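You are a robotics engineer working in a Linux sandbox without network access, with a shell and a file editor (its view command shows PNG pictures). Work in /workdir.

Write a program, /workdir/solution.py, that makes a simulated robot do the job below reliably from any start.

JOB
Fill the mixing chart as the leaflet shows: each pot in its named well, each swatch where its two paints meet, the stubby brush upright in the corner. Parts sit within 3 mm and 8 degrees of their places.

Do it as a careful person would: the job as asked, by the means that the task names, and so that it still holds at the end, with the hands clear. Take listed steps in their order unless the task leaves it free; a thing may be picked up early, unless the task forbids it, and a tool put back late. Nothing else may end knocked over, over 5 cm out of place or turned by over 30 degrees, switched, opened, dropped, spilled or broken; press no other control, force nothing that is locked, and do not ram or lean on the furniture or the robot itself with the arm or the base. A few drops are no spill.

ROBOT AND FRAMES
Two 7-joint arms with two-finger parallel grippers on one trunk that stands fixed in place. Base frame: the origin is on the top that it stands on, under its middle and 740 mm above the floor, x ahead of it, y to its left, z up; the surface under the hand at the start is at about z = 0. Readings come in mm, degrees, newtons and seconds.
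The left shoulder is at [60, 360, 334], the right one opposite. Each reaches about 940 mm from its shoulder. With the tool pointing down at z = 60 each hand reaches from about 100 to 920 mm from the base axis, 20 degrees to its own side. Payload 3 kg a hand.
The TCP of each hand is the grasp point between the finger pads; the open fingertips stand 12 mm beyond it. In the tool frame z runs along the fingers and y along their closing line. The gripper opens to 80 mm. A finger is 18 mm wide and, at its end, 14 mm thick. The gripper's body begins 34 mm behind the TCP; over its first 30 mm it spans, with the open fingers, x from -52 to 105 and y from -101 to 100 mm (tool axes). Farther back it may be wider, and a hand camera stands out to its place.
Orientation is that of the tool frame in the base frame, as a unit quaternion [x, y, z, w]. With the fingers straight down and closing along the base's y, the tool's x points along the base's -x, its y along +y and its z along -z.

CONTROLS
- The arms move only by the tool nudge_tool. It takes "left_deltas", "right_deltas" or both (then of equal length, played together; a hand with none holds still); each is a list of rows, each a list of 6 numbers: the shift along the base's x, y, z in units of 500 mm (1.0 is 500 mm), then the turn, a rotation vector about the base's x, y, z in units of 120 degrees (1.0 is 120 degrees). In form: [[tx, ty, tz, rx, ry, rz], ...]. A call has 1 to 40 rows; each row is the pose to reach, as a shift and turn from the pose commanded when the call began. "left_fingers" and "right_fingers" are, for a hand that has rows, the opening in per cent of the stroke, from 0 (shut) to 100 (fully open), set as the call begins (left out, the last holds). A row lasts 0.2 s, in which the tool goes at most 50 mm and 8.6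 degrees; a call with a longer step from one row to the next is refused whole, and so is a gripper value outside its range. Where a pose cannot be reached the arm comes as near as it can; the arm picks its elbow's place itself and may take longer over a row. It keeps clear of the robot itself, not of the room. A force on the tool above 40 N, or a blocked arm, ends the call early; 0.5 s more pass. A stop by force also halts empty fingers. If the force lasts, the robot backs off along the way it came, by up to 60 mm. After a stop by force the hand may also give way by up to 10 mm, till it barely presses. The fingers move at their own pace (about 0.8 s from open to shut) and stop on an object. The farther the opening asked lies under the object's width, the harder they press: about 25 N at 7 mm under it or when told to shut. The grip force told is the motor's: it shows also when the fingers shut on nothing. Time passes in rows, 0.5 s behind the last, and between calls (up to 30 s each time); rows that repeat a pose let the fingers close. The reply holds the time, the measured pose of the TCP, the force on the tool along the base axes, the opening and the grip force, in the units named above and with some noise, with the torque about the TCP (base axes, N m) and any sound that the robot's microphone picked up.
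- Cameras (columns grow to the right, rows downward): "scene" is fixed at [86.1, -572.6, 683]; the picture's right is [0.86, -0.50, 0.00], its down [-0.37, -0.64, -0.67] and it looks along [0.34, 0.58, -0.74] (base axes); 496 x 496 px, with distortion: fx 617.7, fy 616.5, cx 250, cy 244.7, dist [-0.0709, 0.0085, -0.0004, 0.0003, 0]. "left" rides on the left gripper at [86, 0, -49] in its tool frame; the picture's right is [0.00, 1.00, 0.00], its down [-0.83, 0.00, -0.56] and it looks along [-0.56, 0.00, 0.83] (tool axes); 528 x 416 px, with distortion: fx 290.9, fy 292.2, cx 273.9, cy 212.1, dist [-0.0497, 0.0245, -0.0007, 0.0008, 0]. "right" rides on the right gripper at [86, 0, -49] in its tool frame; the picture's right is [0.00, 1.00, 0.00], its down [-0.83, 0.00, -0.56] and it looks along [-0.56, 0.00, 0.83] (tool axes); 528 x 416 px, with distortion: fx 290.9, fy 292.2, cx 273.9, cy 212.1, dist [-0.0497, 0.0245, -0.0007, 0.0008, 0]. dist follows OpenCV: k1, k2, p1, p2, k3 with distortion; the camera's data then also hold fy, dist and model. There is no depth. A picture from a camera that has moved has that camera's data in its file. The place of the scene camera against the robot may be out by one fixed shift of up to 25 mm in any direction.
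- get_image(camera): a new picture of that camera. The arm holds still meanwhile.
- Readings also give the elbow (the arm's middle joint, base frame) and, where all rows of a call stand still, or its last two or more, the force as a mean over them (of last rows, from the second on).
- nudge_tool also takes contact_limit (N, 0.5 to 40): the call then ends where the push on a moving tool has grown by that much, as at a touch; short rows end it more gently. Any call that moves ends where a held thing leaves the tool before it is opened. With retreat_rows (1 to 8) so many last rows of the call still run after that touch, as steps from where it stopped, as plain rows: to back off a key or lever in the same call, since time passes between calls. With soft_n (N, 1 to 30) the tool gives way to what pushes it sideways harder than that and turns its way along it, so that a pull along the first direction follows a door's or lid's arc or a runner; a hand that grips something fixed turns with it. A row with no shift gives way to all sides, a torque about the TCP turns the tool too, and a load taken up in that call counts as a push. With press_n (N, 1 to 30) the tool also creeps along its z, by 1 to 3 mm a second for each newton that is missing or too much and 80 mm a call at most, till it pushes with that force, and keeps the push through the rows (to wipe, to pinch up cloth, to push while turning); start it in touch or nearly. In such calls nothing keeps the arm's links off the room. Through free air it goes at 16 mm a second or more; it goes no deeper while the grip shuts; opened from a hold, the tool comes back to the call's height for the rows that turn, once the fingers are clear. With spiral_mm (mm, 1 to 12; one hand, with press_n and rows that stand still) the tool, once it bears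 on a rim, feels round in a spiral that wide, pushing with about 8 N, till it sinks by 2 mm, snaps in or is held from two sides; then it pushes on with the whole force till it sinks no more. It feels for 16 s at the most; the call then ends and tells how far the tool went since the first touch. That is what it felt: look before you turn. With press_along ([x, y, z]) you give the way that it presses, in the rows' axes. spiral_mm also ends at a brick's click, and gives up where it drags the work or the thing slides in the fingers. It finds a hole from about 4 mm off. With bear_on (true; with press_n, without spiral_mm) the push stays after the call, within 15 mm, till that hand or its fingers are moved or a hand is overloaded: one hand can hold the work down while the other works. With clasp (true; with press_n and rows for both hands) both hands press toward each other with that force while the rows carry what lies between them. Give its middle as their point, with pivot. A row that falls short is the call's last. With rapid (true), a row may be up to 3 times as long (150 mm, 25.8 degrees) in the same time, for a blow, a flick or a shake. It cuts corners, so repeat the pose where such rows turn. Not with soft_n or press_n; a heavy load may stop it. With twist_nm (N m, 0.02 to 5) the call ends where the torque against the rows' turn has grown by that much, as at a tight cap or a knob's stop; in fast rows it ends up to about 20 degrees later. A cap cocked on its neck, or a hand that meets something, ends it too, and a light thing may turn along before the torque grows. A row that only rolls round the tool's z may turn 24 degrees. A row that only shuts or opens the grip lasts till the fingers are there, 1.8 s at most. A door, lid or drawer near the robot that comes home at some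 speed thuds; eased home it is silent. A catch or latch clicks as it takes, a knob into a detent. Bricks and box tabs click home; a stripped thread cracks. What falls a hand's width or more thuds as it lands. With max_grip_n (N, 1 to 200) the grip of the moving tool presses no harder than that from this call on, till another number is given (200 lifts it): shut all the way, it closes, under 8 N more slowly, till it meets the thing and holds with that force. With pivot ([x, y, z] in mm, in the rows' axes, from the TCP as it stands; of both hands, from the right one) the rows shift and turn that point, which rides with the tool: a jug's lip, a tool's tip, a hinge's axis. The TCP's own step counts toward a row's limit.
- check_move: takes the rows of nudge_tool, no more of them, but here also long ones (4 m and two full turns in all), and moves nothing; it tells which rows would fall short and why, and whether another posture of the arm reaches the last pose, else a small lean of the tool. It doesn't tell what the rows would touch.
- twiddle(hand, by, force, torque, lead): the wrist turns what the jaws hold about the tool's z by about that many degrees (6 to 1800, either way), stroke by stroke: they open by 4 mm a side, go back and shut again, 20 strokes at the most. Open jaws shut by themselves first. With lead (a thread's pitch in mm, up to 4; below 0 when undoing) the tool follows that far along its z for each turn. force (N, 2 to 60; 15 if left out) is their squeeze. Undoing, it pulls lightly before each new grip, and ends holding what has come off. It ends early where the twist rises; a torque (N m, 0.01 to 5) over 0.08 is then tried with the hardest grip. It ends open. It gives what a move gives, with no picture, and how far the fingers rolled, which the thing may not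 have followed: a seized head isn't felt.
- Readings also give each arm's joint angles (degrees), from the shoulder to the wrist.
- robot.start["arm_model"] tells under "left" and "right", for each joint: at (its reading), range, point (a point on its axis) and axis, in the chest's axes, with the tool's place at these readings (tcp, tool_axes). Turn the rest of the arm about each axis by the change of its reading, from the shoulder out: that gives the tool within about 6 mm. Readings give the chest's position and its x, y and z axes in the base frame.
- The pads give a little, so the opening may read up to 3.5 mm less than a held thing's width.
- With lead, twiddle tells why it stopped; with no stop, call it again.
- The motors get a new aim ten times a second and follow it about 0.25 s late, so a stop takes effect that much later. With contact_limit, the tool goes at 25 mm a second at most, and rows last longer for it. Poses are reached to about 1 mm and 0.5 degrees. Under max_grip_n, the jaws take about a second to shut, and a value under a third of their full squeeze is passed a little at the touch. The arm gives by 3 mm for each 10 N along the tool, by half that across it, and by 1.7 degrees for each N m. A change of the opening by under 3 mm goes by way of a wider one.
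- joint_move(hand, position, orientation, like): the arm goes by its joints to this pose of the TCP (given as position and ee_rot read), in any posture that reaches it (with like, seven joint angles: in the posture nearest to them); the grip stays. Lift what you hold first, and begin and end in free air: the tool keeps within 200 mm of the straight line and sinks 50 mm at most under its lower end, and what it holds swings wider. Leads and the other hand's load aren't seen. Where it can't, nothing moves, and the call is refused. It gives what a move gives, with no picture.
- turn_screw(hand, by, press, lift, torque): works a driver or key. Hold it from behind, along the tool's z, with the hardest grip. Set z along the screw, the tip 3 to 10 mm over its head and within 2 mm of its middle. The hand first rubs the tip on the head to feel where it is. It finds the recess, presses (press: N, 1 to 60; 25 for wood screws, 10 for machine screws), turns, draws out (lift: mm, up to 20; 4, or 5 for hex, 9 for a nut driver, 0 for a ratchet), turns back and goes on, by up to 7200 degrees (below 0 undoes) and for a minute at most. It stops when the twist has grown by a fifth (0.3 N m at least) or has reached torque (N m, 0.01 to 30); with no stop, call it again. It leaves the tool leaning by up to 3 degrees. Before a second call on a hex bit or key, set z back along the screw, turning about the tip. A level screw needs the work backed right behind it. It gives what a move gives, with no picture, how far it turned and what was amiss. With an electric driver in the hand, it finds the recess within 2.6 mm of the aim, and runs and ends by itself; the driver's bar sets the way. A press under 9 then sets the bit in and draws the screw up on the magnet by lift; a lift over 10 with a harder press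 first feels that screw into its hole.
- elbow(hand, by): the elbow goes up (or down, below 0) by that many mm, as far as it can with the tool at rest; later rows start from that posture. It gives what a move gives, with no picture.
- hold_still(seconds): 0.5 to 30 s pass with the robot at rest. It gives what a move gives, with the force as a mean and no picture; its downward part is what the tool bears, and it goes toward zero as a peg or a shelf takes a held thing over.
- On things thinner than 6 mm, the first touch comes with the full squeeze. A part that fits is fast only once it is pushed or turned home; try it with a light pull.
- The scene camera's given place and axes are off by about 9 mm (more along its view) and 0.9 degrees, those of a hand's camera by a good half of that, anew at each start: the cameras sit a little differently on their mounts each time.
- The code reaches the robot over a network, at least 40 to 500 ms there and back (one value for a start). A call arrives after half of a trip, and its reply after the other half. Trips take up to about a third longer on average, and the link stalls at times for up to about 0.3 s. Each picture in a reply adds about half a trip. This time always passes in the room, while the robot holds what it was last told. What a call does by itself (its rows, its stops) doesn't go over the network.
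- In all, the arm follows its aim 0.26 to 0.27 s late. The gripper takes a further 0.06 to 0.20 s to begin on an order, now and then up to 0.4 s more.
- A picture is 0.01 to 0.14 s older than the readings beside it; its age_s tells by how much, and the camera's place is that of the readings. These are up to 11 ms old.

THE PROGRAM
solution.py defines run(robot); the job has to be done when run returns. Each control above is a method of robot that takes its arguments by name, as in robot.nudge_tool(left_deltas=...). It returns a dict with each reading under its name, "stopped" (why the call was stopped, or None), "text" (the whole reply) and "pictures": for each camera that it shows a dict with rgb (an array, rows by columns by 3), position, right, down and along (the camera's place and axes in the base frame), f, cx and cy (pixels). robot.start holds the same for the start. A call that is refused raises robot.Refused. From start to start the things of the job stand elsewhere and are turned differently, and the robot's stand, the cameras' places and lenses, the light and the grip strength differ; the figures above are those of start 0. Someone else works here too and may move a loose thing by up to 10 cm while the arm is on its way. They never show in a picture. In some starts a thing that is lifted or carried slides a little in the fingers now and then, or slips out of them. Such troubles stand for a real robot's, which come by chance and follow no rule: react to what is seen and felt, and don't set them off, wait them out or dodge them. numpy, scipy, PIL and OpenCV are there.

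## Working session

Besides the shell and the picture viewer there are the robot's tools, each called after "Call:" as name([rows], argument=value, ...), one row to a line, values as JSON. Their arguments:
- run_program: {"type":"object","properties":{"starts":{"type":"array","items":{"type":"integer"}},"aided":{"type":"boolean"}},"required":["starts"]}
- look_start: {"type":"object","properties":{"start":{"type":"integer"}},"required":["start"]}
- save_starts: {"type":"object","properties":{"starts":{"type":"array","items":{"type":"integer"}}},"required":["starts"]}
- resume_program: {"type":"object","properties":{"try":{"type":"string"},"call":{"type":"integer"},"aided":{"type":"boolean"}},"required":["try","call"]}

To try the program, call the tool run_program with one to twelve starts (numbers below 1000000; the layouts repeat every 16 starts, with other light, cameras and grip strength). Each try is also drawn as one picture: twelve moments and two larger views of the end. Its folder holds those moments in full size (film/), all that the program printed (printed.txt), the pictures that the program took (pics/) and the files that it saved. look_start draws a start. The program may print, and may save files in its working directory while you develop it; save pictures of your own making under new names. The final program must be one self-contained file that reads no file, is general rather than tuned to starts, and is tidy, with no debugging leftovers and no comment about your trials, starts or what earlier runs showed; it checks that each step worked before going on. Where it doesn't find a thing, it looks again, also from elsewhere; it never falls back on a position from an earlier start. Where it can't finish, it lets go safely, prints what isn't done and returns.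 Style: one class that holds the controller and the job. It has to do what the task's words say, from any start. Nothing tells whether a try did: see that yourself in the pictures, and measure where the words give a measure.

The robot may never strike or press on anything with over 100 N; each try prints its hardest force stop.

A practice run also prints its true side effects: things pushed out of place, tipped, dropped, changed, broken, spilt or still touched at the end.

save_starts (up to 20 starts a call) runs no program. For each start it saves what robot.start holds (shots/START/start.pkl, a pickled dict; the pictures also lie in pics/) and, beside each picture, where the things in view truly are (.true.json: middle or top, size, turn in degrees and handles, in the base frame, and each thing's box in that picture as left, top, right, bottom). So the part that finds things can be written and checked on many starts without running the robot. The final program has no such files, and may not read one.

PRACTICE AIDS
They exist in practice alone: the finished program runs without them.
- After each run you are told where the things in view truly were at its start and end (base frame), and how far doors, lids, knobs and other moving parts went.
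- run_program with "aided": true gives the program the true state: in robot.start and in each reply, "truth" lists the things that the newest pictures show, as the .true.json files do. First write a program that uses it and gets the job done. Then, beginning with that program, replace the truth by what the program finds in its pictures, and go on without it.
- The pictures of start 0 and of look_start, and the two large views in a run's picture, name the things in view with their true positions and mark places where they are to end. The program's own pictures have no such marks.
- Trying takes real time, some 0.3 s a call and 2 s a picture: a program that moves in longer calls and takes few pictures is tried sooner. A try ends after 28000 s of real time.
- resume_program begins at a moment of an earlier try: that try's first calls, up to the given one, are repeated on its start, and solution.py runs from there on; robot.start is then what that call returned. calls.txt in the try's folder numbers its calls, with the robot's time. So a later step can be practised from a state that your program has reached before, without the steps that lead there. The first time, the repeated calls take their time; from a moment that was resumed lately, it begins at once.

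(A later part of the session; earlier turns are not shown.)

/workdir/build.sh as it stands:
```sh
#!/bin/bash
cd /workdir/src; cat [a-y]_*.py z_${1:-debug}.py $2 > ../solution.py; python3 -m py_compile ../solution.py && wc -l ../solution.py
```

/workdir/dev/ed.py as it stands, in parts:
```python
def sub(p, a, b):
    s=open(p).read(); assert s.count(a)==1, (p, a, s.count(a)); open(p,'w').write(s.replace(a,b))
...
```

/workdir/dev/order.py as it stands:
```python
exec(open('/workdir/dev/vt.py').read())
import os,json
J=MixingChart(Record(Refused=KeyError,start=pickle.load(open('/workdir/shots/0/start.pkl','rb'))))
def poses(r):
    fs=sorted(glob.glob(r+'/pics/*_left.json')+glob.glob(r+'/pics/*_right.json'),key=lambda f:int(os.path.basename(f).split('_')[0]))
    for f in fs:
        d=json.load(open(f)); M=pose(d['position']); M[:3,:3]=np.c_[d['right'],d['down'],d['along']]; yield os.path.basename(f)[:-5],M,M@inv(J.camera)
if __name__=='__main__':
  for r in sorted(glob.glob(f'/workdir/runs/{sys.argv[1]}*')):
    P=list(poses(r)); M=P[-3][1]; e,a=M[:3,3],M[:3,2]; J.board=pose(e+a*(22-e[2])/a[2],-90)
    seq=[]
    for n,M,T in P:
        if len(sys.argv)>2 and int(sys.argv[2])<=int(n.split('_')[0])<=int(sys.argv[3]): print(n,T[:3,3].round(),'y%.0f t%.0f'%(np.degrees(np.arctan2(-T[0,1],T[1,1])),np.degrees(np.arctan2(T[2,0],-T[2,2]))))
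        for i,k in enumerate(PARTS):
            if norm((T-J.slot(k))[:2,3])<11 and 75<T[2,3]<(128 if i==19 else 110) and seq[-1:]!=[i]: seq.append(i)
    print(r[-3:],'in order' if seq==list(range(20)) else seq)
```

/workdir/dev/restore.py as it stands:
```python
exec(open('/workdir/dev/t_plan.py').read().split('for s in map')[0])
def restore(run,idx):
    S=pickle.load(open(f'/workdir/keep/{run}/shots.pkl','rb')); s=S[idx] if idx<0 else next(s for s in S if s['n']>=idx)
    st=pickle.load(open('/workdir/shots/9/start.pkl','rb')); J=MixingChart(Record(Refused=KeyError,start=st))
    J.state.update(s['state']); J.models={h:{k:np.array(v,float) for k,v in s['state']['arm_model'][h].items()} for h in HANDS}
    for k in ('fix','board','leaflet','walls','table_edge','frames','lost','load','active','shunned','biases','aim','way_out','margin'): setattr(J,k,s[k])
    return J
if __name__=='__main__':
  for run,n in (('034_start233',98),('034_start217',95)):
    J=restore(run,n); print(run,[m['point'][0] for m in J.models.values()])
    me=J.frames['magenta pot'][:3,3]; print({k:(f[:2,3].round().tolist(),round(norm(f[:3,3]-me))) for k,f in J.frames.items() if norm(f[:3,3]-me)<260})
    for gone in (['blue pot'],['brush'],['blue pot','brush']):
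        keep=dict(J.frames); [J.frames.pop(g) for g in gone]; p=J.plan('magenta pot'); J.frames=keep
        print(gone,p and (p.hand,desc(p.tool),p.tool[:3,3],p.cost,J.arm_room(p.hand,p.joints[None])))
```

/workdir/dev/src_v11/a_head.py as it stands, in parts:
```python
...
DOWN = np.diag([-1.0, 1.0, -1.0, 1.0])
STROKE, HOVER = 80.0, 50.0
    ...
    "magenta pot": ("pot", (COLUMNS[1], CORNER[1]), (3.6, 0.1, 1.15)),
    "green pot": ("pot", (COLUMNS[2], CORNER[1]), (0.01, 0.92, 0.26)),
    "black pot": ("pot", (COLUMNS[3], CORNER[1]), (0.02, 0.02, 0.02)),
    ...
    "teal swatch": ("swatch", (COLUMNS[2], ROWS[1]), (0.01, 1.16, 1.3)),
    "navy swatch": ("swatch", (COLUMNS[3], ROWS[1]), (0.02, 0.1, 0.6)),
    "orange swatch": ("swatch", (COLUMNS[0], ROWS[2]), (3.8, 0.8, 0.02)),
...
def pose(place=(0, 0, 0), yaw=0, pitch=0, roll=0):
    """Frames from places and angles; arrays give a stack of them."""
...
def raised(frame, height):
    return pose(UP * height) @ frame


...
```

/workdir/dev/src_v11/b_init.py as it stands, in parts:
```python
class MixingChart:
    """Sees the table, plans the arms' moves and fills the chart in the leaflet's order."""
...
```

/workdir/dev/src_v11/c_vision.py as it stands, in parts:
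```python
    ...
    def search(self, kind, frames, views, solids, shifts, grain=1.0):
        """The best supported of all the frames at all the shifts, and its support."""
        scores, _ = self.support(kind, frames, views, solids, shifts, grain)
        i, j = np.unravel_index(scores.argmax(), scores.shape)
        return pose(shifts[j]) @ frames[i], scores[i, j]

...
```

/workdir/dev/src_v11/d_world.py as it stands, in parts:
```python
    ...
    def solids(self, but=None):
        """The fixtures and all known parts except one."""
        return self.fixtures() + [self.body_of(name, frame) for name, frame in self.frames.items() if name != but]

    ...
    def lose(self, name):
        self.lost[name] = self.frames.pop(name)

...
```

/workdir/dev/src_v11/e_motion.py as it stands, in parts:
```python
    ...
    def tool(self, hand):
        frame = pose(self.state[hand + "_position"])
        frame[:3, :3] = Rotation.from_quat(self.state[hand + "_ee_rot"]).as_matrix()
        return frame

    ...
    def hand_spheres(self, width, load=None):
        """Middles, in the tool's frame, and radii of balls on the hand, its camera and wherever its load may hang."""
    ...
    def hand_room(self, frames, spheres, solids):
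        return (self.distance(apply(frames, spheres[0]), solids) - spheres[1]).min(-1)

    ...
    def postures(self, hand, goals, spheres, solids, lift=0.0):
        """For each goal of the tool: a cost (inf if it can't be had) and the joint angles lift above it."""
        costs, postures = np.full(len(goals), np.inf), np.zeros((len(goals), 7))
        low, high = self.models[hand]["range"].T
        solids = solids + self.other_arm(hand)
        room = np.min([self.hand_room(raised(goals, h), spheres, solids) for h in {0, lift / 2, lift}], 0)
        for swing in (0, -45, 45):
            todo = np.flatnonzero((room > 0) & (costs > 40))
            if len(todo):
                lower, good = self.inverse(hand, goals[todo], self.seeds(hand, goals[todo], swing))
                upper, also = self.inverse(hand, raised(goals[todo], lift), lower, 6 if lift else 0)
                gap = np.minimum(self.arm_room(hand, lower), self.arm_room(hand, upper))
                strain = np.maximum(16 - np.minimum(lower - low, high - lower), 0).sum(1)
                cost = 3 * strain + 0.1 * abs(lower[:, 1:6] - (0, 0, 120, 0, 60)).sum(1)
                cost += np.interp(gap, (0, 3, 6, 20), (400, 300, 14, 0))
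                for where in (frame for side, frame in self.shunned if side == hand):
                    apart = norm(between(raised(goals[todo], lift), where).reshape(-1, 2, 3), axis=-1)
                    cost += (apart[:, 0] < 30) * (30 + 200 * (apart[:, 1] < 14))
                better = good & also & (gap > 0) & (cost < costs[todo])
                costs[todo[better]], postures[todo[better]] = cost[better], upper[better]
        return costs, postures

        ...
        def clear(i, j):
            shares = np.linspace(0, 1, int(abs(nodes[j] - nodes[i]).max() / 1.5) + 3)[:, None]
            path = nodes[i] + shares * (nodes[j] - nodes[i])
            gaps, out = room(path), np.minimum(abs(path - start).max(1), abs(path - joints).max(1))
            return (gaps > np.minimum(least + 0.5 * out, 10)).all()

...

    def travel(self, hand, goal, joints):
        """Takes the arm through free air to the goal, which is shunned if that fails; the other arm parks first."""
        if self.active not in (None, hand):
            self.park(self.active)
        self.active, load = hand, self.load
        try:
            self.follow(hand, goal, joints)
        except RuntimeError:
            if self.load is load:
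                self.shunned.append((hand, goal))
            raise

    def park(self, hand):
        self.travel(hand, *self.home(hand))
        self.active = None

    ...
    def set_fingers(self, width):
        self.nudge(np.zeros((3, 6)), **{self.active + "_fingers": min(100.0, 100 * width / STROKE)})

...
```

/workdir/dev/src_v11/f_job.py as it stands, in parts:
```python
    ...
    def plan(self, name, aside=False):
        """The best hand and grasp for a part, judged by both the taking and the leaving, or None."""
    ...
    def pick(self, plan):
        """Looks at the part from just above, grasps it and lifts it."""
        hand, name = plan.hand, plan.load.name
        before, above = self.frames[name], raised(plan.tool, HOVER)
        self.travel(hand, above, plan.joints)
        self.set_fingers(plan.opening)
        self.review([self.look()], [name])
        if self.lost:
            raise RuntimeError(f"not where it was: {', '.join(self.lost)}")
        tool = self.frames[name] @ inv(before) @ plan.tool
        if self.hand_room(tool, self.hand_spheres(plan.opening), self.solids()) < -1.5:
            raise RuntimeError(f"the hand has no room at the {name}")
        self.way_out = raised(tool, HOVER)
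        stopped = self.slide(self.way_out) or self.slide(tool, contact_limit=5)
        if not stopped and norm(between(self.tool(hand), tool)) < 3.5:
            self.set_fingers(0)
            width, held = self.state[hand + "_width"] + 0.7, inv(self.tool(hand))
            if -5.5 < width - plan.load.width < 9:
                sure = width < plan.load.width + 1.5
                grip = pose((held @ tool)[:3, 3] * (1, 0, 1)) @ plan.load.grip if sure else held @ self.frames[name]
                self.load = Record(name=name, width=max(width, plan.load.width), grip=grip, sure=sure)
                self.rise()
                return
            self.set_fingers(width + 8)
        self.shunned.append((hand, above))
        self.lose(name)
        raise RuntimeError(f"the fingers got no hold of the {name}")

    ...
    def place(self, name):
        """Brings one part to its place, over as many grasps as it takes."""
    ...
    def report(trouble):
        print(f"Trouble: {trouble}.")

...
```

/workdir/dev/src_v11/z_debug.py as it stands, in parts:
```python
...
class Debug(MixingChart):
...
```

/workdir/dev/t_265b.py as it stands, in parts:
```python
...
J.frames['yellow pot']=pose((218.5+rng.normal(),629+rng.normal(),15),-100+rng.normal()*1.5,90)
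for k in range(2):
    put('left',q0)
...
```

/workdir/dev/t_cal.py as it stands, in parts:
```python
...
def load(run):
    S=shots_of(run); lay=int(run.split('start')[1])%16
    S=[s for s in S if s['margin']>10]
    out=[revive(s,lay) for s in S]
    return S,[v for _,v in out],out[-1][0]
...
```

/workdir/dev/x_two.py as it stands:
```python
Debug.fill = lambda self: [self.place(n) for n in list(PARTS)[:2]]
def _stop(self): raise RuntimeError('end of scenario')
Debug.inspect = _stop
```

```bash
cd /workdir && cat dev/ed.py; python3 - <<'E'
exec(open('/workdir/dev/ed.py').read())
sub(M,'''    def travel(self, hand, goal, joints):
        """Takes the arm through free air to the goal, which is shunned if that fails; the other arm parks first."""
        if self.active not in (None, hand):
            self.park(self.active)
        self.active, load = hand, self.load
        try:
''','''    def travel(self, hand, goal, joints, opening=None):
        """Takes the arm through free air to the goal, which is shunned if that fails; the other arm parks first.

        The fingers go to the given opening before the move if, as they stand, they would be cramped at the goal.
        """
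        if self.active not in (None, hand):
            self.park(self.active)
        self.active, load = hand, self.load
        if opening and self.hand_room(goal, self.hand_spheres(self.state[hand + "_width"]), self.solids()) < 10:
            self.set_fingers(opening)
        try:
''')
sub(J,'''        self.travel(hand, above, plan.joints)
''','''        self.travel(hand, above, plan.joints, plan.opening)
''')
E
diff -r src dev/src_v11; cat > dev/x_265.py <<'E'
def _fill(self):
    self.frames['navy swatch'] = pose((580, 602, 10), 20); self.frames.pop('green pot')
    T = pose((216, 628, 66), -10) @ DOWN @ pose(pitch=54)
    T = T if T[2, 0] > 0 else pose((216, 628, 66), -10) @ DOWN @ pose(pitch=-54)
    for x, y, a in ((219, 630, -99), (218, 629, -102), (220, 629, -100), (218, 628, -98), (219, 629, -104)):
        try:
            self.shunned.clear(); self.frames.pop('green pot', None)
            c, q = self.postures('left', raised(T, -50)[None], self.hand_spheres(43), self.solids(), 50)
            self.travel('left', T, q[0]); self.set_fingers(43)
            self.frames['green pot'] = pose((x, y, 15), a, 90)
            p = self.plan('green pot'); self.travel(p.hand, raised(p.tool, HOVER), p.joints, p.opening)
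        except self.troubles as e:
            self.report(e)
            if 'stopped' in str(e): self.robot.get_image(camera='scene'); print(self.state['text']); break
Debug.fill = _fill
def _stop(self): raise RuntimeError('end of scenario')
Debug.inspect = _stop
E
./build.sh debug ../dev/x_265.py
```

```text
def sub(p, a, b):
    s=open(p).read(); assert s.count(a)==1, (p, a, s.count(a)); open(p,'w').write(s.replace(a,b))
def cut(p, a, b, new):
    s=open(p).read(); i=s.index(a); j=s.index(b,i) if b else len(s); open(p,'w').write(s[:i]+new+s[j:])
H,I,V,W,M,J,D=['/workdir/src/'+x+'.py' for x in 'a_head b_init c_vision d_world e_motion f_job z_debug'.split()]
diff -r src/e_motion.py dev/src_v11/e_motion.py
214,218c214,215
<     def travel(self, hand, goal, joints, opening=None):
<         """Takes the arm through free air to the goal, which is shunned if that fails; the other arm parks first.
< 
<         The fingers go to the given opening before the move if, as they stand, they would be cramped at the goal.
<         """
---
>     def travel(self, hand, goal, joints):
>         """Takes the arm through free air to the goal, which is shunned if that fails; the other arm parks first."""
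222,223d218
<         if opening and self.hand_room(goal, self.hand_spheres(self.state[hand + "_width"]), self.solids()) < 10:
<             self.set_fingers(opening)
diff -r src/f_job.py dev/src_v11/f_job.py
253c253
<         self.travel(hand, above, plan.joints, plan.opening)
---
>         self.travel(hand, above, plan.joints)
1502 ../solution.py
```

Call:
run_program(starts=[249])

```text
start 249: the program ran to its end; ended at 264 s after 121 calls; force stops 0; side effects: none; picture: runs/040_start249/film.png
truly, at the start (base frame, mm): yellow sample pot middle [111.0, 239.0, 17.0], turned 110.0 degrees; magenta sample pot middle [184.0, 324.0, 17.0], turned -120.0 degrees; green sample pot middle [516.0, 225.0, 17.0], turned -17.0 degrees; black sample pot middle [317.0, 561.0, 17.0], turned -66.0 degrees; white sample pot middle [439.0, 414.0, 17.0], turned -174.0 degrees; blue sample pot middle [289.0, 425.0, 17.0], turned 116.0 degrees; cream swatch middle [204.0, -196.0, 10.0], turned 123.0 degrees; pale pink swatch middle [363.0, -48.0, 10.0], turned -132.0 degrees; mint swatch middle [503.0, -76.0, 10.0], turned -63.0 degrees; grey swatch middle [235.0, -301.0, 10.0], turned 78.0 degrees; leaf green swatch middle [300.0, -241.0, 10.0], turned -29.0 degrees; violet swatch middle [448.0, -331.0, 10.0], turned -176.0 degrees; teal swatch middle [393.0, -233.0, 10.0], turned -81.0 degrees; navy swatch middle [527.0, -186.0, 10.0], turned -109.0 degrees; orange swatch middle [462.0, -216.0, 10.0], turned -160.0 degrees; crimson swatch middle [310.0, -114.0, 10.0], turned 105.0 degrees
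truly, at the end (base frame, mm): yellow sample pot middle [111.0, 239.0, 17.0], turned 110.0 degrees; magenta sample pot middle [184.0, 324.0, 17.0], turned -120.0 degrees; green sample pot middle [516.0, 225.0, 17.0], turned -17.0 degrees; black sample pot middle [317.0, 561.0, 17.0], turned -66.0 degrees; white sample pot middle [439.0, 414.0, 17.0], turned -174.0 degrees; blue sample pot middle [289.0, 425.0, 17.0], turned 116.0 degrees; red sample pot middle [76.0, 496.0, 17.0], turned 134.0 degrees; cream swatch middle [204.0, -196.0, 10.0], turned 123.0 degrees; pale pink swatch middle [363.0, -48.0, 10.0], turned -132.0 degrees; mint swatch middle [503.0, -76.0, 10.0], turned -63.0 degrees; grey swatch middle [235.0, -301.0, 10.0], turned 78.0 degrees; leaf green swatch middle [300.0, -241.0, 10.0], turned -29.0 degrees; violet swatch middle [448.0, -331.0, 10.0], turned -176.0 degrees; teal swatch middle [393.0, -233.0, 10.0], turned -81.0 degrees; navy swatch middle [527.0, -186.0, 10.0], turned -109.0 degrees; orange swatch middle [462.0, -216.0, 10.0], turned -160.0 degrees
Not in place: yellow pot, magenta pot, green pot, black pot, white pot, blue pot, red pot, cream swatch, pale pink swatch, mint swatch, grey swatch, leaf green swatch, violet swatch, teal swatch, navy swatch, orange swatch, crimson swatch, brown swatch, maroon swatch, brush.
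calls 121 real 297 MB 305 pecks 0 ['88:no clear way for arm', '93:no clear way for arm', '102:no clear way for arm', '113:no clear way for arm', '119:end of scenario']
```

```bash
cd /workdir && cp dev/final_v11.py solution.py; awk '$1>=84' runs/040_start249/log.txt | cut -c1-210 | head -50
```

```text
  84  159.3   179   jm left [336.9 625.6 330.5] y50 t-9 err 0.2 dq 2.0 [-49. -26.  22. 149. -37.  67.  35.] w 43.2 arm [39.] 
  85  161.4   181   jm left [225.4 713.1 143.1] y66 t-16 err 0.9 dq 5.0 [-94.  -2.  42. 156. -73.  44.  70.] w 43.2 arm [33.] 
  86  163.7   182   jm left [218.9 630.   66.3] y81 t-15 err 0.2 dq 2.0 [-146.   20.   69.  163. -110.   20.  108.] w 43.2 arm [25.] 
  87  163.7   183 REFUSED joint_move left ('[219.  630.   66.4] y81 t-15', array([[-154.,   28.,   74.,  165., -109.,   28.,  103.]]), 'arm', array([30.]), 'hand', array([118.])) it found no way there; nothing 
  88  163.7   183 REFUSED joint_move left ('[218.9 630.  111.3] y81 t-15', array([[-156.,  -25.,   85.,  163.,  -99.,  -22.,  115.]]), 'arm', array([21.]), 'hand', array([119.])) it found no way there; nothing 
  88  163.7   184 TROUBLE no clear way for the arm 
  89  166.4   185   jm left [209.2 636.6  50. ] y59 t-0 err 0.2 dq 0.0 [-118.   14.   51.  161.  -77.   28.   65.] w 43.2 arm [20.] 
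  90  168.3   187   jm left [217.2 629.1  66.3] y35 t20 err 0.3 dq 1.0 [-92.   8.  35. 159. -43.  37.  21.] w 43.2 arm [30.] 
  91  169.9   188   jm left [219.  619.4  54.9] y10 t37 err 0.8 dq 1.0 [-62.  13.  14. 153. -42.  50.   4.] w 43.2 arm [32.] 
  92  171.7   189   jm left [216.4 628.5  66.1] y-10 t54 err 0.6 dq 1.0 [-31.  18.  -9. 148. -42.  62. -14.] w 43.2 arm [46.] 
  93  172.9   190   fingers 43 43.2 0.0 F [0.1, 0.1, -0.4]
  93  172.9   195 PLAN green pot [218. 629.  15.] [-1.  0.  0.] ('left', '[218.  629.   16.4] y78 t-15', 46, 'layover', False)
  93  172.9   197 TROUBLE no clear way for the arm 
  94  180.8   202   jm left [216.3 628.5  66.1] y-10 t54 err 0.6 dq 1.0 [-31.  18.  -9. 148. -42.  62. -14.] w 43.2 arm [47.] 
  95  182.1   202   fingers 43 43.2 0.1 F [0.8, 0.3, 0.1]
  95  182.1   210 PLAN green pot [220. 629.  15.] [-1.  0.  0.] ('left', '[220.  629.   16.4] y80 t-15', 46, 'layover', False)
  96  192.9   216   jm left [362.7 541.1 270.2] y0 t27 err 0.5 dq 0.0 [-17. -16.  -4. 144. -21.  76.  -8.] w 43.2 arm [49.] 
  97  194.7   218   jm left [339.5 370.1 469.8] y-0 t-0 err 0.5 dq 0.0 [ -2. -51.   0. 141.   0.  89.  -2.] w 43.2 arm [31.] 
  98  196.9   219   jm left [336.8 625.2 331. ] y49 t-8 err 0.6 dq 2.0 [-49. -26.  22. 149. -37.  67.  34.] w 43.2 arm [39.] 
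  99  199.0   220   jm left [226.7 713.8 144.1] y65 t-16 err 0.2 dq 7.0 [-93.  -2.  40. 156. -73.  44.  70.] w 43.2 arm [34.] 
 100  201.4   222   jm left [219.6 628.9  66.2] y80 t-15 err 0.5 dq 0.0 [-148.   22.   70.  164. -110.   21.  106.] w 43.2 arm [26.] 
 101  201.4   222 REFUSED joint_move left ('[220.  629.   66.4] y80 t-15', array([[-153.,   28.,   74.,  165., -109.,   27.,  103.]]), 'arm', array([30.]), 'hand', array([117.])) it found no way there; nothing 
 102  201.4   223 REFUSED joint_move left ('[219.6 628.9 111.2] y80 t-15', array([[-156.,  -23.,   84.,  163., -100.,  -21.,  114.]]), 'arm', array([21.]), 'hand', array([118.])) it found no way there; nothing 
 102  201.4   223 TROUBLE no clear way for the arm 
 103  204.4   226   jm left [208.7 633.8  48.2] y58 t1 err 0.4 dq 1.0 [-120.   15.   53.  161.  -76.   29.   63.] w 43.2 arm [20.] 
 104  206.3   228   jm left [217.4 628.4  65.7] y35 t20 err 0.6 dq 1.0 [-90.   7.  34. 159. -43.  37.  21.] w 43.2 arm [32.] 
 105  208.0   229   jm left [218.1 619.4  55.6] y10 t37 err 0.4 dq 0.0 [-60.  13.  12. 154. -42.  49.   3.] w 43.2 arm [34.] 
 106  209.7   230   jm left [216.4 627.8  65.7] y-10 t54 err 0.5 dq 1.0 [-31.  18.  -9. 148. -42.  62. -14.] w 43.2 arm [47.] 
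 107  210.9   231   fingers 43 43.2 0.2 F [-0.4, -0.3, 0.3]
 107  210.9   237 PLAN green pot [218. 628.  15.] [-1. -0.  0.] ('left', '[218.  628.   16.4] y82 t-15', 46, 'layover', False)
 108  220.9   244   jm left [362.5 540.9 269.9] y-0 t27 err 0.6 dq 0.0 [-17. -16.  -4. 145. -21.  76.  -8.] w 43.2 arm [49.] 
 109  222.8   246   jm left [339.8 369.7 469.5] y0 t-0 err 0.6 dq 0.0 [ -2. -51.   0. 142.   0.  89.  -2.] w 43.2 arm [31.] 
 110  225.0   248   jm left [335.2 625.2 330. ] y50 t-9 err 0.3 dq 1.0 [-50. -27.  22. 149. -37.  67.  35.] w 43.2 arm [38.] 
 111  227.1   250   jm left [223.1 712.  142.8] y67 t-16 err 0.1 dq 6.0 [-94.  -2.  42. 156. -73.  45.  71.] w 43.2 arm [34.] 
 112  229.4   251   jm left [218.  627.8  66.5] y82 t-15 err 0.2 dq 2.0 [-147.   20.   69.  164. -110.   20.  109.] w 43.2 arm [28.] 
 113  229.4   251 REFUSED joint_move left ('[218.  628.   66.4] y82 t-15', array([[-155.,   30.,   75.,  165., -109.,   29.,  103.]]), 'arm', array([32.]), 'hand', array([117.])) it found no way there; nothing 
 113  229.4   252 TROUBLE no clear way for the arm 
 114  232.1   254   jm left [208.5 635.   50.4] y60 t0 err 0.1 dq 0.0 [-119.   14.   52.  161.  -76.   28.   65.] w 43.2 arm [21.] 
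 115  233.9   256   jm left [216.9 627.8  65.9] y36 t19 err 0.4 dq 1.0 [-91.   7.  35. 159. -43.  37.  22.] w 43.2 arm [32.] 
 116  235.6   258   jm left [217.5 619.   55.6] y11 t37 err 0.5 dq 1.0 [-61.  13.  13. 154. -42.  49.   4.] w 43.2 arm [34.] 
 117  237.3   259   jm left [216.3 628.   66.2] y-10 t54 err 0.4 dq 1.0 [-31.  18.  -9. 148. -41.  62. -15.] w 43.2 arm [46.] 
 118  238.6   260   fingers 43 43.2 0.0 F [0.7, 0.5, -0.3]
 118  238.6   280 PLAN green pot [219. 629.  15.] [-1. -0.  0.] ('left', '[219.  629.   17.3] y-14 t28', 51, 'layover', False)
 119  260.5   293   jm left [219.1 629.   67.3] y-14 t28 err 0.1 dq 4.0 [-39.   6. -13. 160. -46.  35. -24.] w 43.2 arm [45.] 
 119  260.5   293 TROUBLE end of scenario 
 120  262.2   295   jm left [362.3 569.3 270.7] y-1 t15 err 0.6 dq 0.0 [-21. -22.  -6. 151. -23.  62. -13.] w 43.2 arm [43.] 
 121  263.8   297   jm left [339.6 369.9 470.2] y-0 t-0 err 0.5 dq 0.0 [ -2. -51.   0. 141.  -0.  89.  -2.] w 43.2 arm [31.] 
```

```bash
cd /workdir && python3 - <<'E'
L=[l.split() for l in open('runs/037_start265/calls.txt')]
import glob,os,json
exec(open('/workdir/dev/order.py').read().split("if __name__")[0])
P=[p for p in poses('/workdir/runs/037_start265') if not p[0].startswith('000')]
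g=0; line=[]
for a,b in zip(L,L[1:]):
    dt=float(b[1])-float(a[1]); k=b[3][0]
    if k=='g':
        n,M,T=P[g]; g+=1
        if int(b[0])>200 and any(x[0]=='j' for x in line): print(b[0],' '.join(line),'->',n,T[:3,3].round(),'y%.0f t%.0f'%(np.degrees(np.arctan2(-T[0,1],T[1,1])),np.degrees(np.arctan2(T[2,0],-T[2,2]))))
        line=[]
    elif k!='h': line.append('j%.1f'%dt if k=='j' else 'n')
E
```

```text
204 j26.3 j1.9 j2.3 j1.8 j1.9 j2.6 j1.7 j23.4 j2.4 n -> 250_left [220. 629.  66.] y-10 t15
212 n n n n j3.2 j2.7 -> 258_left [428. 628.  66.] y50 t15
222 j8.1 n -> 269_left [427. 629.  67.] y-39 t40
231 n n n n j2.7 j3.0 j2.9 -> 279_left [428. 628.  71.] y-129 t-28
242 j2.5 j1.5 n -> 290_left [435. 639.  75.] y-144 t0
250 n n n n j2.3 j2.0 -> 299_left [421. 234.  90.] y165 t-0
264 j11.4 j2.3 j2.4 n -> 314_left [188. 324.  85.] y-30 t51
271 n n n n j2.6 -> 321_left [425. 171. 100.] y-30 t51
282 j2.6 j1.7 n -> 332_left [516. 228.  76.] y-15 t-0
289 n n n n j1.7 -> 340_left [422. 110.  91.] y-30 t-0
300 j3.3 j2.0 n -> 351_left [319. 565.  76.] y45 t-0
308 n n n n j2.3 j2.0 -> 360_left [421.  48.  89.] y-30 t0
320 j9.2 n -> 372_left [439. 417.  75.] y-45 t40
327 n n n n j1.8 -> 380_left [369. 297.  90.] y-15 t40
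337 j5.5 n -> 390_left [288. 427.  75.] y15 t28
344 n n n n j2.0 -> 397_left [319. 298.  90.] y-15 t28
355 j6.5 j2.2 n -> 409_left [ 77. 497.  76.] y75 t54
364 n n n n j2.7 j2.4 j2.2 -> 418_left [269. 298.  91.] y-90 t54
374 j3.4 n -> 429_left [ 204. -195.   72.] y-147 t0
381 n n n n j3.2 -> 436_left [371. 235.  86.] y-0 t-0
384 j1.5 -> 439_left [368. 234.  93.] y1 t-2
404 j3.4 j1.8 j2.0 j1.8 n -> 460_right [363. -47.  72.] y48 t-0
411 n n n n j2.1 -> 467_right [369. 172.  85.] y90 t0
421 j4.9 n -> 478_right [505. -74.  73.] y27 t-0
428 n n n n j2.0 -> 485_right [ 606. -303.   74.] y-3 t-0
438 j4.4 n -> 495_right [ 605. -302.   73.] y87 t-0
446 n n n n j2.7 j1.8 -> 503_right [369. 110.  87.] y90 t-0
456 j8.3 n -> 514_right [ 234. -300.   75.] y77 t54
465 n n n n j2.3 j2.2 j2.1 -> 523_right [369.  49.  90.] y-90 t54
484 j8.6 j2.1 j2.0 n -> 543_right [ 300. -239.   76.] y61 t28
492 n n n n j2.9 j2.1 -> 551_right [319. 233.  89.] y0 t28
503 j3.5 j1.9 n -> 563_right [ 449. -329.   73.] y4 t-0
511 n n n n j2.7 j1.8 -> 571_right [319. 169.  87.] y90 t-0
521 j4.1 n -> 581_right [ 392. -233.   73.] y101 t0
528 n n n n j2.3 -> 588_right [318. 110.  86.] y90 t-0
540 j3.2 n -> 601_right [ 527. -184.   73.] y71 t-0
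547 n n n n j2.1 -> 608_right [319.  48.  88.] y90 t0
557 j5.2 n -> 618_right [ 462. -215.   73.] y21 t-0
565 n n n n j2.3 j1.9 -> 626_right [268. 235.  87.] y90 t-0
575 j5.7 n -> 637_right [ 310. -114.   73.] y106 t-0
582 n n n n j2.2 -> 644_right [268. 170.  88.] y90 t0
592 j6.1 n -> 654_right [435. -20.  73.] y83 t-0
599 n n n n j1.9 -> 661_right [ 426. -155.   73.] y83 t-0
609 j5.1 n -> 672_right [ 426. -154.   72.] y-7 t-0
616 n n n n j2.4 -> 679_right [269. 110.  88.] y90 t0
631 j4.0 j1.9 j2.1 j2.2 n -> 694_left [581. 603.  72.] y16 t-0
640 n n n n j2.6 j1.8 j1.8 -> 703_left [270.  49.  86.] y-90 t0
651 j3.0 j2.7 n -> 715_left [469. 487. 102.] y-15 t-0
658 n n n n j1.8 -> 722_left [422. 297. 117.] y-45 t0
668 j2.5 n -> 732_left [378. 171. 206.] y-0 t29
671 j2.9 -> 735_left [333. 139. 203.] y60 t9
674 j3.8 -> 738_left [333. 204. 203.] y-60 t9
```

```bash
cd /workdir && python3 - <<'E'
import glob,re,numpy as np
ok=[];ref=[]
for f in set(glob.glob('keep/*/log.txt')+glob.glob('runs/*/log.txt')):
    for l in open(f,errors='ignore'):
        m=re.search(r'  jm .* dq [\d.]+ \[([^\]]+)\]',l)
        if m: ok.append([float(x) for x in m.group(1).split()]+['040_' in f])
        m=re.search(r'REFUSED joint_move.*array\(\[\[([^\]]+)\]\]',l)
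        if m: ref.append([float(x) for x in m.group(1).split(',')]+['040_' in f])
ok=np.array(ok);ref=np.array(ref); ok=ok[ok[:,7]==0]; ref=ref[ref[:,7]==0]
b=[0,60,90,105,120,135,150,170]
print(b); print('done   ',np.histogram(abs(ok[:,0]),b)[0]); print('refused',np.histogram(abs(ref[:,0]),b)[0])
E
python3 -c "
import pickle; print(pickle.load(open('/workdir/shots/9/start.pkl','rb'))['arm_model']['left']['range'])"
```

```text
[0, 60, 90, 105, 120, 135, 150, 170]
done    [12132  2062   116    61    30     1     0]
refused [270 394   4   0   0   0   0]
[[-164.0, 164.0], [-99.0, 99.0], [-164.0, 164.0], [6.0, 174.0], [-164.0, 164.0], [-33.0, 179.0], [-209.0, 119.0]]
```

```bash
cd /workdir && python3 - <<'E'
exec(open('/workdir/dev/ed.py').read())
sub(M,'''                strain = np.maximum(16 - np.minimum(lower - low, high - lower), 0).sum(1)
''','''                slack = np.minimum(lower - low, high - lower)
                strain = np.maximum(16 - slack, 0).sum(1) + 4 * np.maximum(30 - slack[:, 0], 0)
''')
E
sed -i 's/for k in range(2):/for k in range(1):/' dev/t_265b.py; for i in 1 2 3 4; do OMP_NUM_THREADS=1 python3 dev/t_265b.py $i > /tmp/o$i.txt & done; wait; cat /tmp/o[1-4].txt | cut -c1-130; ./build.sh debug ../dev/x_two.py
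```

```text
1 0 y-91 t40 [ -53.    3.   -2.  167. -137.   32.  -11.] 2
2 0 y-89 t40 [ -52.    3.   -2.  167. -135.   32.  -11.] 3
3 0 y-85 t48 [  11.    6.  -56.  169. -126.   40.   -4.] 2
4 0 y-86 t48 [  10.    6.  -55.  169. -129.   40.   -4.] 2
1489 ../solution.py
```

Call:
run_program(starts=[251])

```text
start 251: the program ran to its end; ended at 204 s after 127 calls; force stops 0; side effects: none; picture: runs/041_start251/film.png
truly, at the start (base frame, mm): yellow sample pot middle [395.0, 444.0, 17.0], turned 179.0 degrees; magenta sample pot middle [259.0, 485.0, 17.0], turned -126.0 degrees; green sample pot middle [503.0, 115.0, 17.0], turned -19.0 degrees; black sample pot middle [175.0, 434.0, 17.0], turned -88.0 degrees; white sample pot middle [432.0, 517.0, 17.0], turned -104.0 degrees; blue sample pot middle [423.0, 659.0, 17.0], turned -139.0 degrees; red sample pot middle [553.0, 446.0, 17.0], turned 21.0 degrees; cream swatch middle [379.0, -25.0, 10.0], turned 172.0 degrees; pale pink swatch middle [287.0, -67.0, 10.0], turned 165.0 degrees; mint swatch middle [470.0, -93.0, 10.0], turned -7.0 degrees; grey swatch middle [170.0, 172.0, 10.0], turned -59.0 degrees; leaf green swatch middle [505.0, -304.0, 10.0], turned 114.0 degrees; violet swatch middle [404.0, -111.0, 10.0], turned 68.0 degrees; teal swatch middle [192.0, -146.0, 10.0], turned -100.0 degrees; navy swatch middle [287.0, -153.0, 10.0], turned 17.0 degrees; orange swatch middle [325.0, -265.0, 10.0], turned -166.0 degrees
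truly, at the end (base frame, mm): yellow sample pot middle [421.0, 231.0, 31.0], turned 149.0 degrees; magenta sample pot middle [420.0, 170.0, 31.0], turned 174.0 degrees; green sample pot middle [503.0, 115.0, 17.0], turned -19.0 degrees; black sample pot middle [175.0, 434.0, 17.0], turned -88.0 degrees; white sample pot middle [432.0, 517.0, 17.0], turned -104.0 degrees; blue sample pot middle [423.0, 659.0, 17.0], turned -139.0 degrees; red sample pot middle [553.0, 446.0, 17.0], turned 21.0 degrees; cream swatch middle [379.0, -25.0, 10.0], turned 172.0 degrees; pale pink swatch middle [287.0, -67.0, 10.0], turned 165.0 degrees; mint swatch middle [470.0, -93.0, 10.0], turned -7.0 degrees; grey swatch middle [170.0, 172.0, 10.0], turned -59.0 degrees; leaf green swatch middle [505.0, -304.0, 10.0], turned 114.0 degrees; violet swatch middle [404.0, -111.0, 10.0], turned 68.0 degrees; teal swatch middle [192.0, -146.0, 10.0], turned -100.0 degrees; navy swatch middle [287.0, -153.0, 10.0], turned 17.0 degrees; orange swatch middle [325.0, -265.0, 10.0], turned -166.0 degrees
Not in place: green pot, black pot, white pot, blue pot, red pot, cream swatch, pale pink swatch, mint swatch, grey swatch, leaf green swatch, violet swatch, teal swatch, navy swatch, orange swatch, crimson swatch, brown swatch, maroon swatch, brush.
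calls 127 real 257 MB 309 pecks 6 ['125:end of scenario']
```

```bash
cd /workdir && python3 - <<'E'
exec(open('/workdir/dev/vt.py').read())
S=pickle.load(open('/workdir/runs/041_start251/shots.pkl','rb'))
s=next(s for s in S if len(s['frames'])==20)
tl=lambda d:{k:v.round(5).tolist() for k,v in d.items()}
open('/workdir/dev/x_251.py','w').write(f'''
def _ready(self):
    self.fix = {{k: np.array(v) for k, v in {tl(s['fix'])}.items()}}
    self.frames = {{k: np.array(v) for k, v in {tl(s['frames'])}.items()}}
    self.board, self.leaflet = np.array({s['board'].tolist()}), np.array({s['leaflet'].tolist()})
    self.camera = np.array({MixingChart(Record(Refused=KeyError,start=pickle.load(open('/workdir/shots/11/start.pkl','rb')))).camera.tolist()})
    self.walls, self.table_edge, self.margin = {[float(w) for w in s['walls']]}, {float(s['table_edge'])}, 7.0
    self.active, self.aim = 'left', self.tool('left')
    self.lose('yellow pot')
Debug.get_ready = _ready
Debug.fill = lambda self: self.place('yellow pot')
def _stop(self): raise RuntimeError('end of scenario')
Debug.inspect = _stop
_run = run
def run(robot):
    robot.start.update(robot.hold_still(seconds=0.5))
    robot.start['pictures'] = robot.get_image(camera='right')['pictures']
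    robot.start.setdefault('arm_model', {s['state']['arm_model']})
    _run(robot)
''')
E
./build.sh debug ../dev/x_251.py
```

```text
1505 ../solution.py
```

Call:
resume_program(try="037_start251", call=101)

```text
start 251: the program ran to its end; ended at 237 s after 54 calls; force stops 0; side effects: none; picture: runs/042_start251/film.png
truly, at the start (base frame, mm): yellow sample pot middle [395.0, 444.0, 17.0], turned 179.0 degrees; magenta sample pot middle [259.0, 485.0, 17.0], turned -126.0 degrees; green sample pot middle [503.0, 115.0, 17.0], turned -19.0 degrees; black sample pot middle [175.0, 434.0, 17.0], turned -88.0 degrees; white sample pot middle [432.0, 517.0, 17.0], turned -104.0 degrees; blue sample pot middle [423.0, 659.0, 17.0], turned -139.0 degrees; red sample pot middle [553.0, 446.0, 17.0], turned 21.0 degrees; cream swatch middle [379.0, -25.0, 10.0], turned 172.0 degrees; pale pink swatch middle [287.0, -67.0, 10.0], turned 165.0 degrees; mint swatch middle [470.0, -93.0, 10.0], turned -7.0 degrees; grey swatch middle [170.0, 172.0, 10.0], turned -59.0 degrees; leaf green swatch middle [505.0, -304.0, 10.0], turned 114.0 degrees; violet swatch middle [404.0, -111.0, 10.0], turned 68.0 degrees; teal swatch middle [192.0, -146.0, 10.0], turned -100.0 degrees; navy swatch middle [287.0, -153.0, 10.0], turned 17.0 degrees; orange swatch middle [325.0, -265.0, 10.0], turned -166.0 degrees
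truly, at the end (base frame, mm): yellow sample pot middle [421.0, 232.0, 31.0], turned -161.0 degrees; magenta sample pot middle [259.0, 485.0, 17.0], turned -126.0 degrees; green sample pot middle [503.0, 115.0, 17.0], turned -19.0 degrees; black sample pot middle [175.0, 434.0, 17.0], turned -88.0 degrees; white sample pot middle [432.0, 517.0, 17.0], turned -104.0 degrees; blue sample pot middle [423.0, 659.0, 17.0], turned -139.0 degrees; red sample pot middle [553.0, 446.0, 17.0], turned 21.0 degrees; cream swatch middle [379.0, -25.0, 10.0], turned 172.0 degrees; pale pink swatch middle [287.0, -67.0, 10.0], turned 165.0 degrees; mint swatch middle [470.0, -93.0, 10.0], turned -7.0 degrees; grey swatch middle [170.0, 172.0, 10.0], turned -59.0 degrees; leaf green swatch middle [505.0, -304.0, 10.0], turned 114.0 degrees; violet swatch middle [404.0, -111.0, 10.0], turned 68.0 degrees; teal swatch middle [192.0, -146.0, 10.0], turned -100.0 degrees; navy swatch middle [287.0, -153.0, 10.0], turned 17.0 degrees; orange swatch middle [325.0, -265.0, 10.0], turned -166.0 degrees
Not in place: magenta pot, green pot, black pot, white pot, blue pot, red pot, cream swatch, pale pink swatch, mint swatch, grey swatch, leaf green swatch, violet swatch, teal swatch, navy swatch, orange swatch, crimson swatch, brown swatch, maroon swatch, brush.
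calls 52 real 98 MB 163 pecks 2 ['seek yellow pot', '50:end of scenario']
```

```bash
cd /workdir && grep -A16 -m1 PLAN runs/042_start251/log.txt | cut -c1-190; ./build.sh final; awk 'length>120' solution.py | wc -l; cp solution.py dev/final_v12.py; rm -rf dev/src_v12; cp -r src dev/src_v12; md5sum solution.py; diff dev/final_v11.py solution.py; (OMP_NUM_THREADS=1 python3 dev/t_plan.py 9 11 12 7 | grep -E "total|NO PLAN|no clear" > /tmp/a.txt & OMP_NUM_THREADS=1 python3 dev/t_plan.py 0 3 10 4 | grep -E "total|NO PLAN|no clear" > /tmp/b.txt; wait); cat /tmp/a.txt /tmp/b.txt
```

```text
  10  175.0    20 PLAN yellow pot [430. 425.  15.] [-1. -0. -0.] ('left', '[430.4 425.2  17.2] y-30 t48', 46, 'layover', False)
  11  183.3    24   fingers 46.0 45.7 0.0 F [-0.5, 0.5, -0.2]
  12  185.1    27   jm left [408.2 448.  105.3] y-47 t27 err 0.5 dq 0.0 [ -4.   5.  -3. 150. -28.  47. -32.] w 45.7 arm [56.] 
  13  186.4    28   jm left [430.3 424.9  67.1] y-30 t48 err 0.4 dq 0.0 [  6.  25.  -6. 130. -21.  69. -14.] w 45.7 arm [40.] 
  14  187.6    29   fingers 46.0 45.7 0.1 F [1.2, -0.7, -0.1]
  16  188.6    31   look left 3
  16  188.6    31   track brush loose ok [-0.27  0.79  0.    0.    0.   -0.02] sup 0.82
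  16  188.6    31   track white pot loose ok [-0.18  0.73 -0.    0.   -0.    0.  ] sup 0.85
  16  188.6    31 TRACK yellow pot loose ok [-0.08  0.74  0.   -0.   -0.    0.22] sup 0.67
  17  189.7    32   sl [430.3 426.   67.2] err [ 0.26  0.35 -0.02  0.11 -0.09  0.1 ]  F [-0.9, -0.5, -0.1] dq 0.0 w 45.7 
  18  192.2    34   sl [430.3 426.   17.2] err [ 0.26  2.35  1.48  0.11 -0.09  0.1 ] 5 F [0.3, -0.3, 0.6] dq 7.0 w 45.7 
  19  193.8    36   fingers 0 29.0 27.0 F [0.2, -1.1, 0.1]
  20  194.8    38   sl [430.4 428.3  67.2] err [ 0.8  -2.2   1.78 -0.17  0.15 -0.06]  F [-0.2, -0.1, 0.3] dq 8.0 w 29.0 
  21  196.9    42   jm left [503.4 510.   70.6] y0 t14 err 0.3 dq 0.0 [ -8.  20.  -8. 135. -16.  38.  -0.] w 29.0 arm [45.] 
  22  198.6    45   jm left [575.2 593.1  72.6] y30 t-20 err 0.6 dq 1.0 [-18.  27.  -6. 135.  -0.  -2.   8.] w 29.0 arm [38.] 
  24  199.6    48   look left 4
  24  199.6    48 GAUGE yellow pot ok [ 2.7  0.2 -0.2  0.   0.1  0. ] 0.64
1394 ../solution.py
0
8b9bff20fb4a06d8661957ae0eba4a9e  solution.py
787c787,788
<                 strain = np.maximum(16 - np.minimum(lower - low, high - lower), 0).sum(1)
---
>                 slack = np.minimum(lower - low, high - lower)
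>                 strain = np.maximum(16 - slack, 0).sum(1) + 4 * np.maximum(30 - slack[:, 0], 0)
875,876c876,880
<     def travel(self, hand, goal, joints):
<         """Takes the arm through free air to the goal, which is shunned if that fails; the other arm parks first."""
---
>     def travel(self, hand, goal, joints, opening=None):
>         """Takes the arm through free air to the goal, which is shunned if that fails; the other arm parks first.
> 
>         The fingers go to the given opening before the move if, as they stand, they would be cramped at the goal.
>         """
879a884,885
>         if opening and self.hand_room(goal, self.hand_spheres(self.state[hand + "_width"]), self.solids()) < 10:
>             self.set_fingers(opening)
1180c1186
<         self.travel(hand, above, plan.joints)
---
>         self.travel(hand, above, plan.joints, plan.opening)
9 total 90 s vias 5 picks 21
11 total 76 s vias 15 picks 20
12 total 60 s vias 10 picks 22
7 total 90 s vias 10 picks 21
0 total 77 s vias 5 picks 20
3 total 84 s vias 16 picks 22
10 total 78 s vias 8 picks 20
4 total 78 s vias 7 picks 20
```

```bash
cd /workdir && md5sum solution.py dev/final_v12.py && ls runs | tail -4 && tail -4 solution.py && ls runs | sed 's/.*start//' | sort -n | uniq | tail -8 | tr '\n' ' '
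```

```text
8b9bff20fb4a06d8661957ae0eba4a9e  solution.py
8b9bff20fb4a06d8661957ae0eba4a9e  dev/final_v12.py
039_start265
040_start249
041_start251
042_start251


def run(robot):
    MixingChart(robot).run()
249 250 251 252 253 254 263 265 
```

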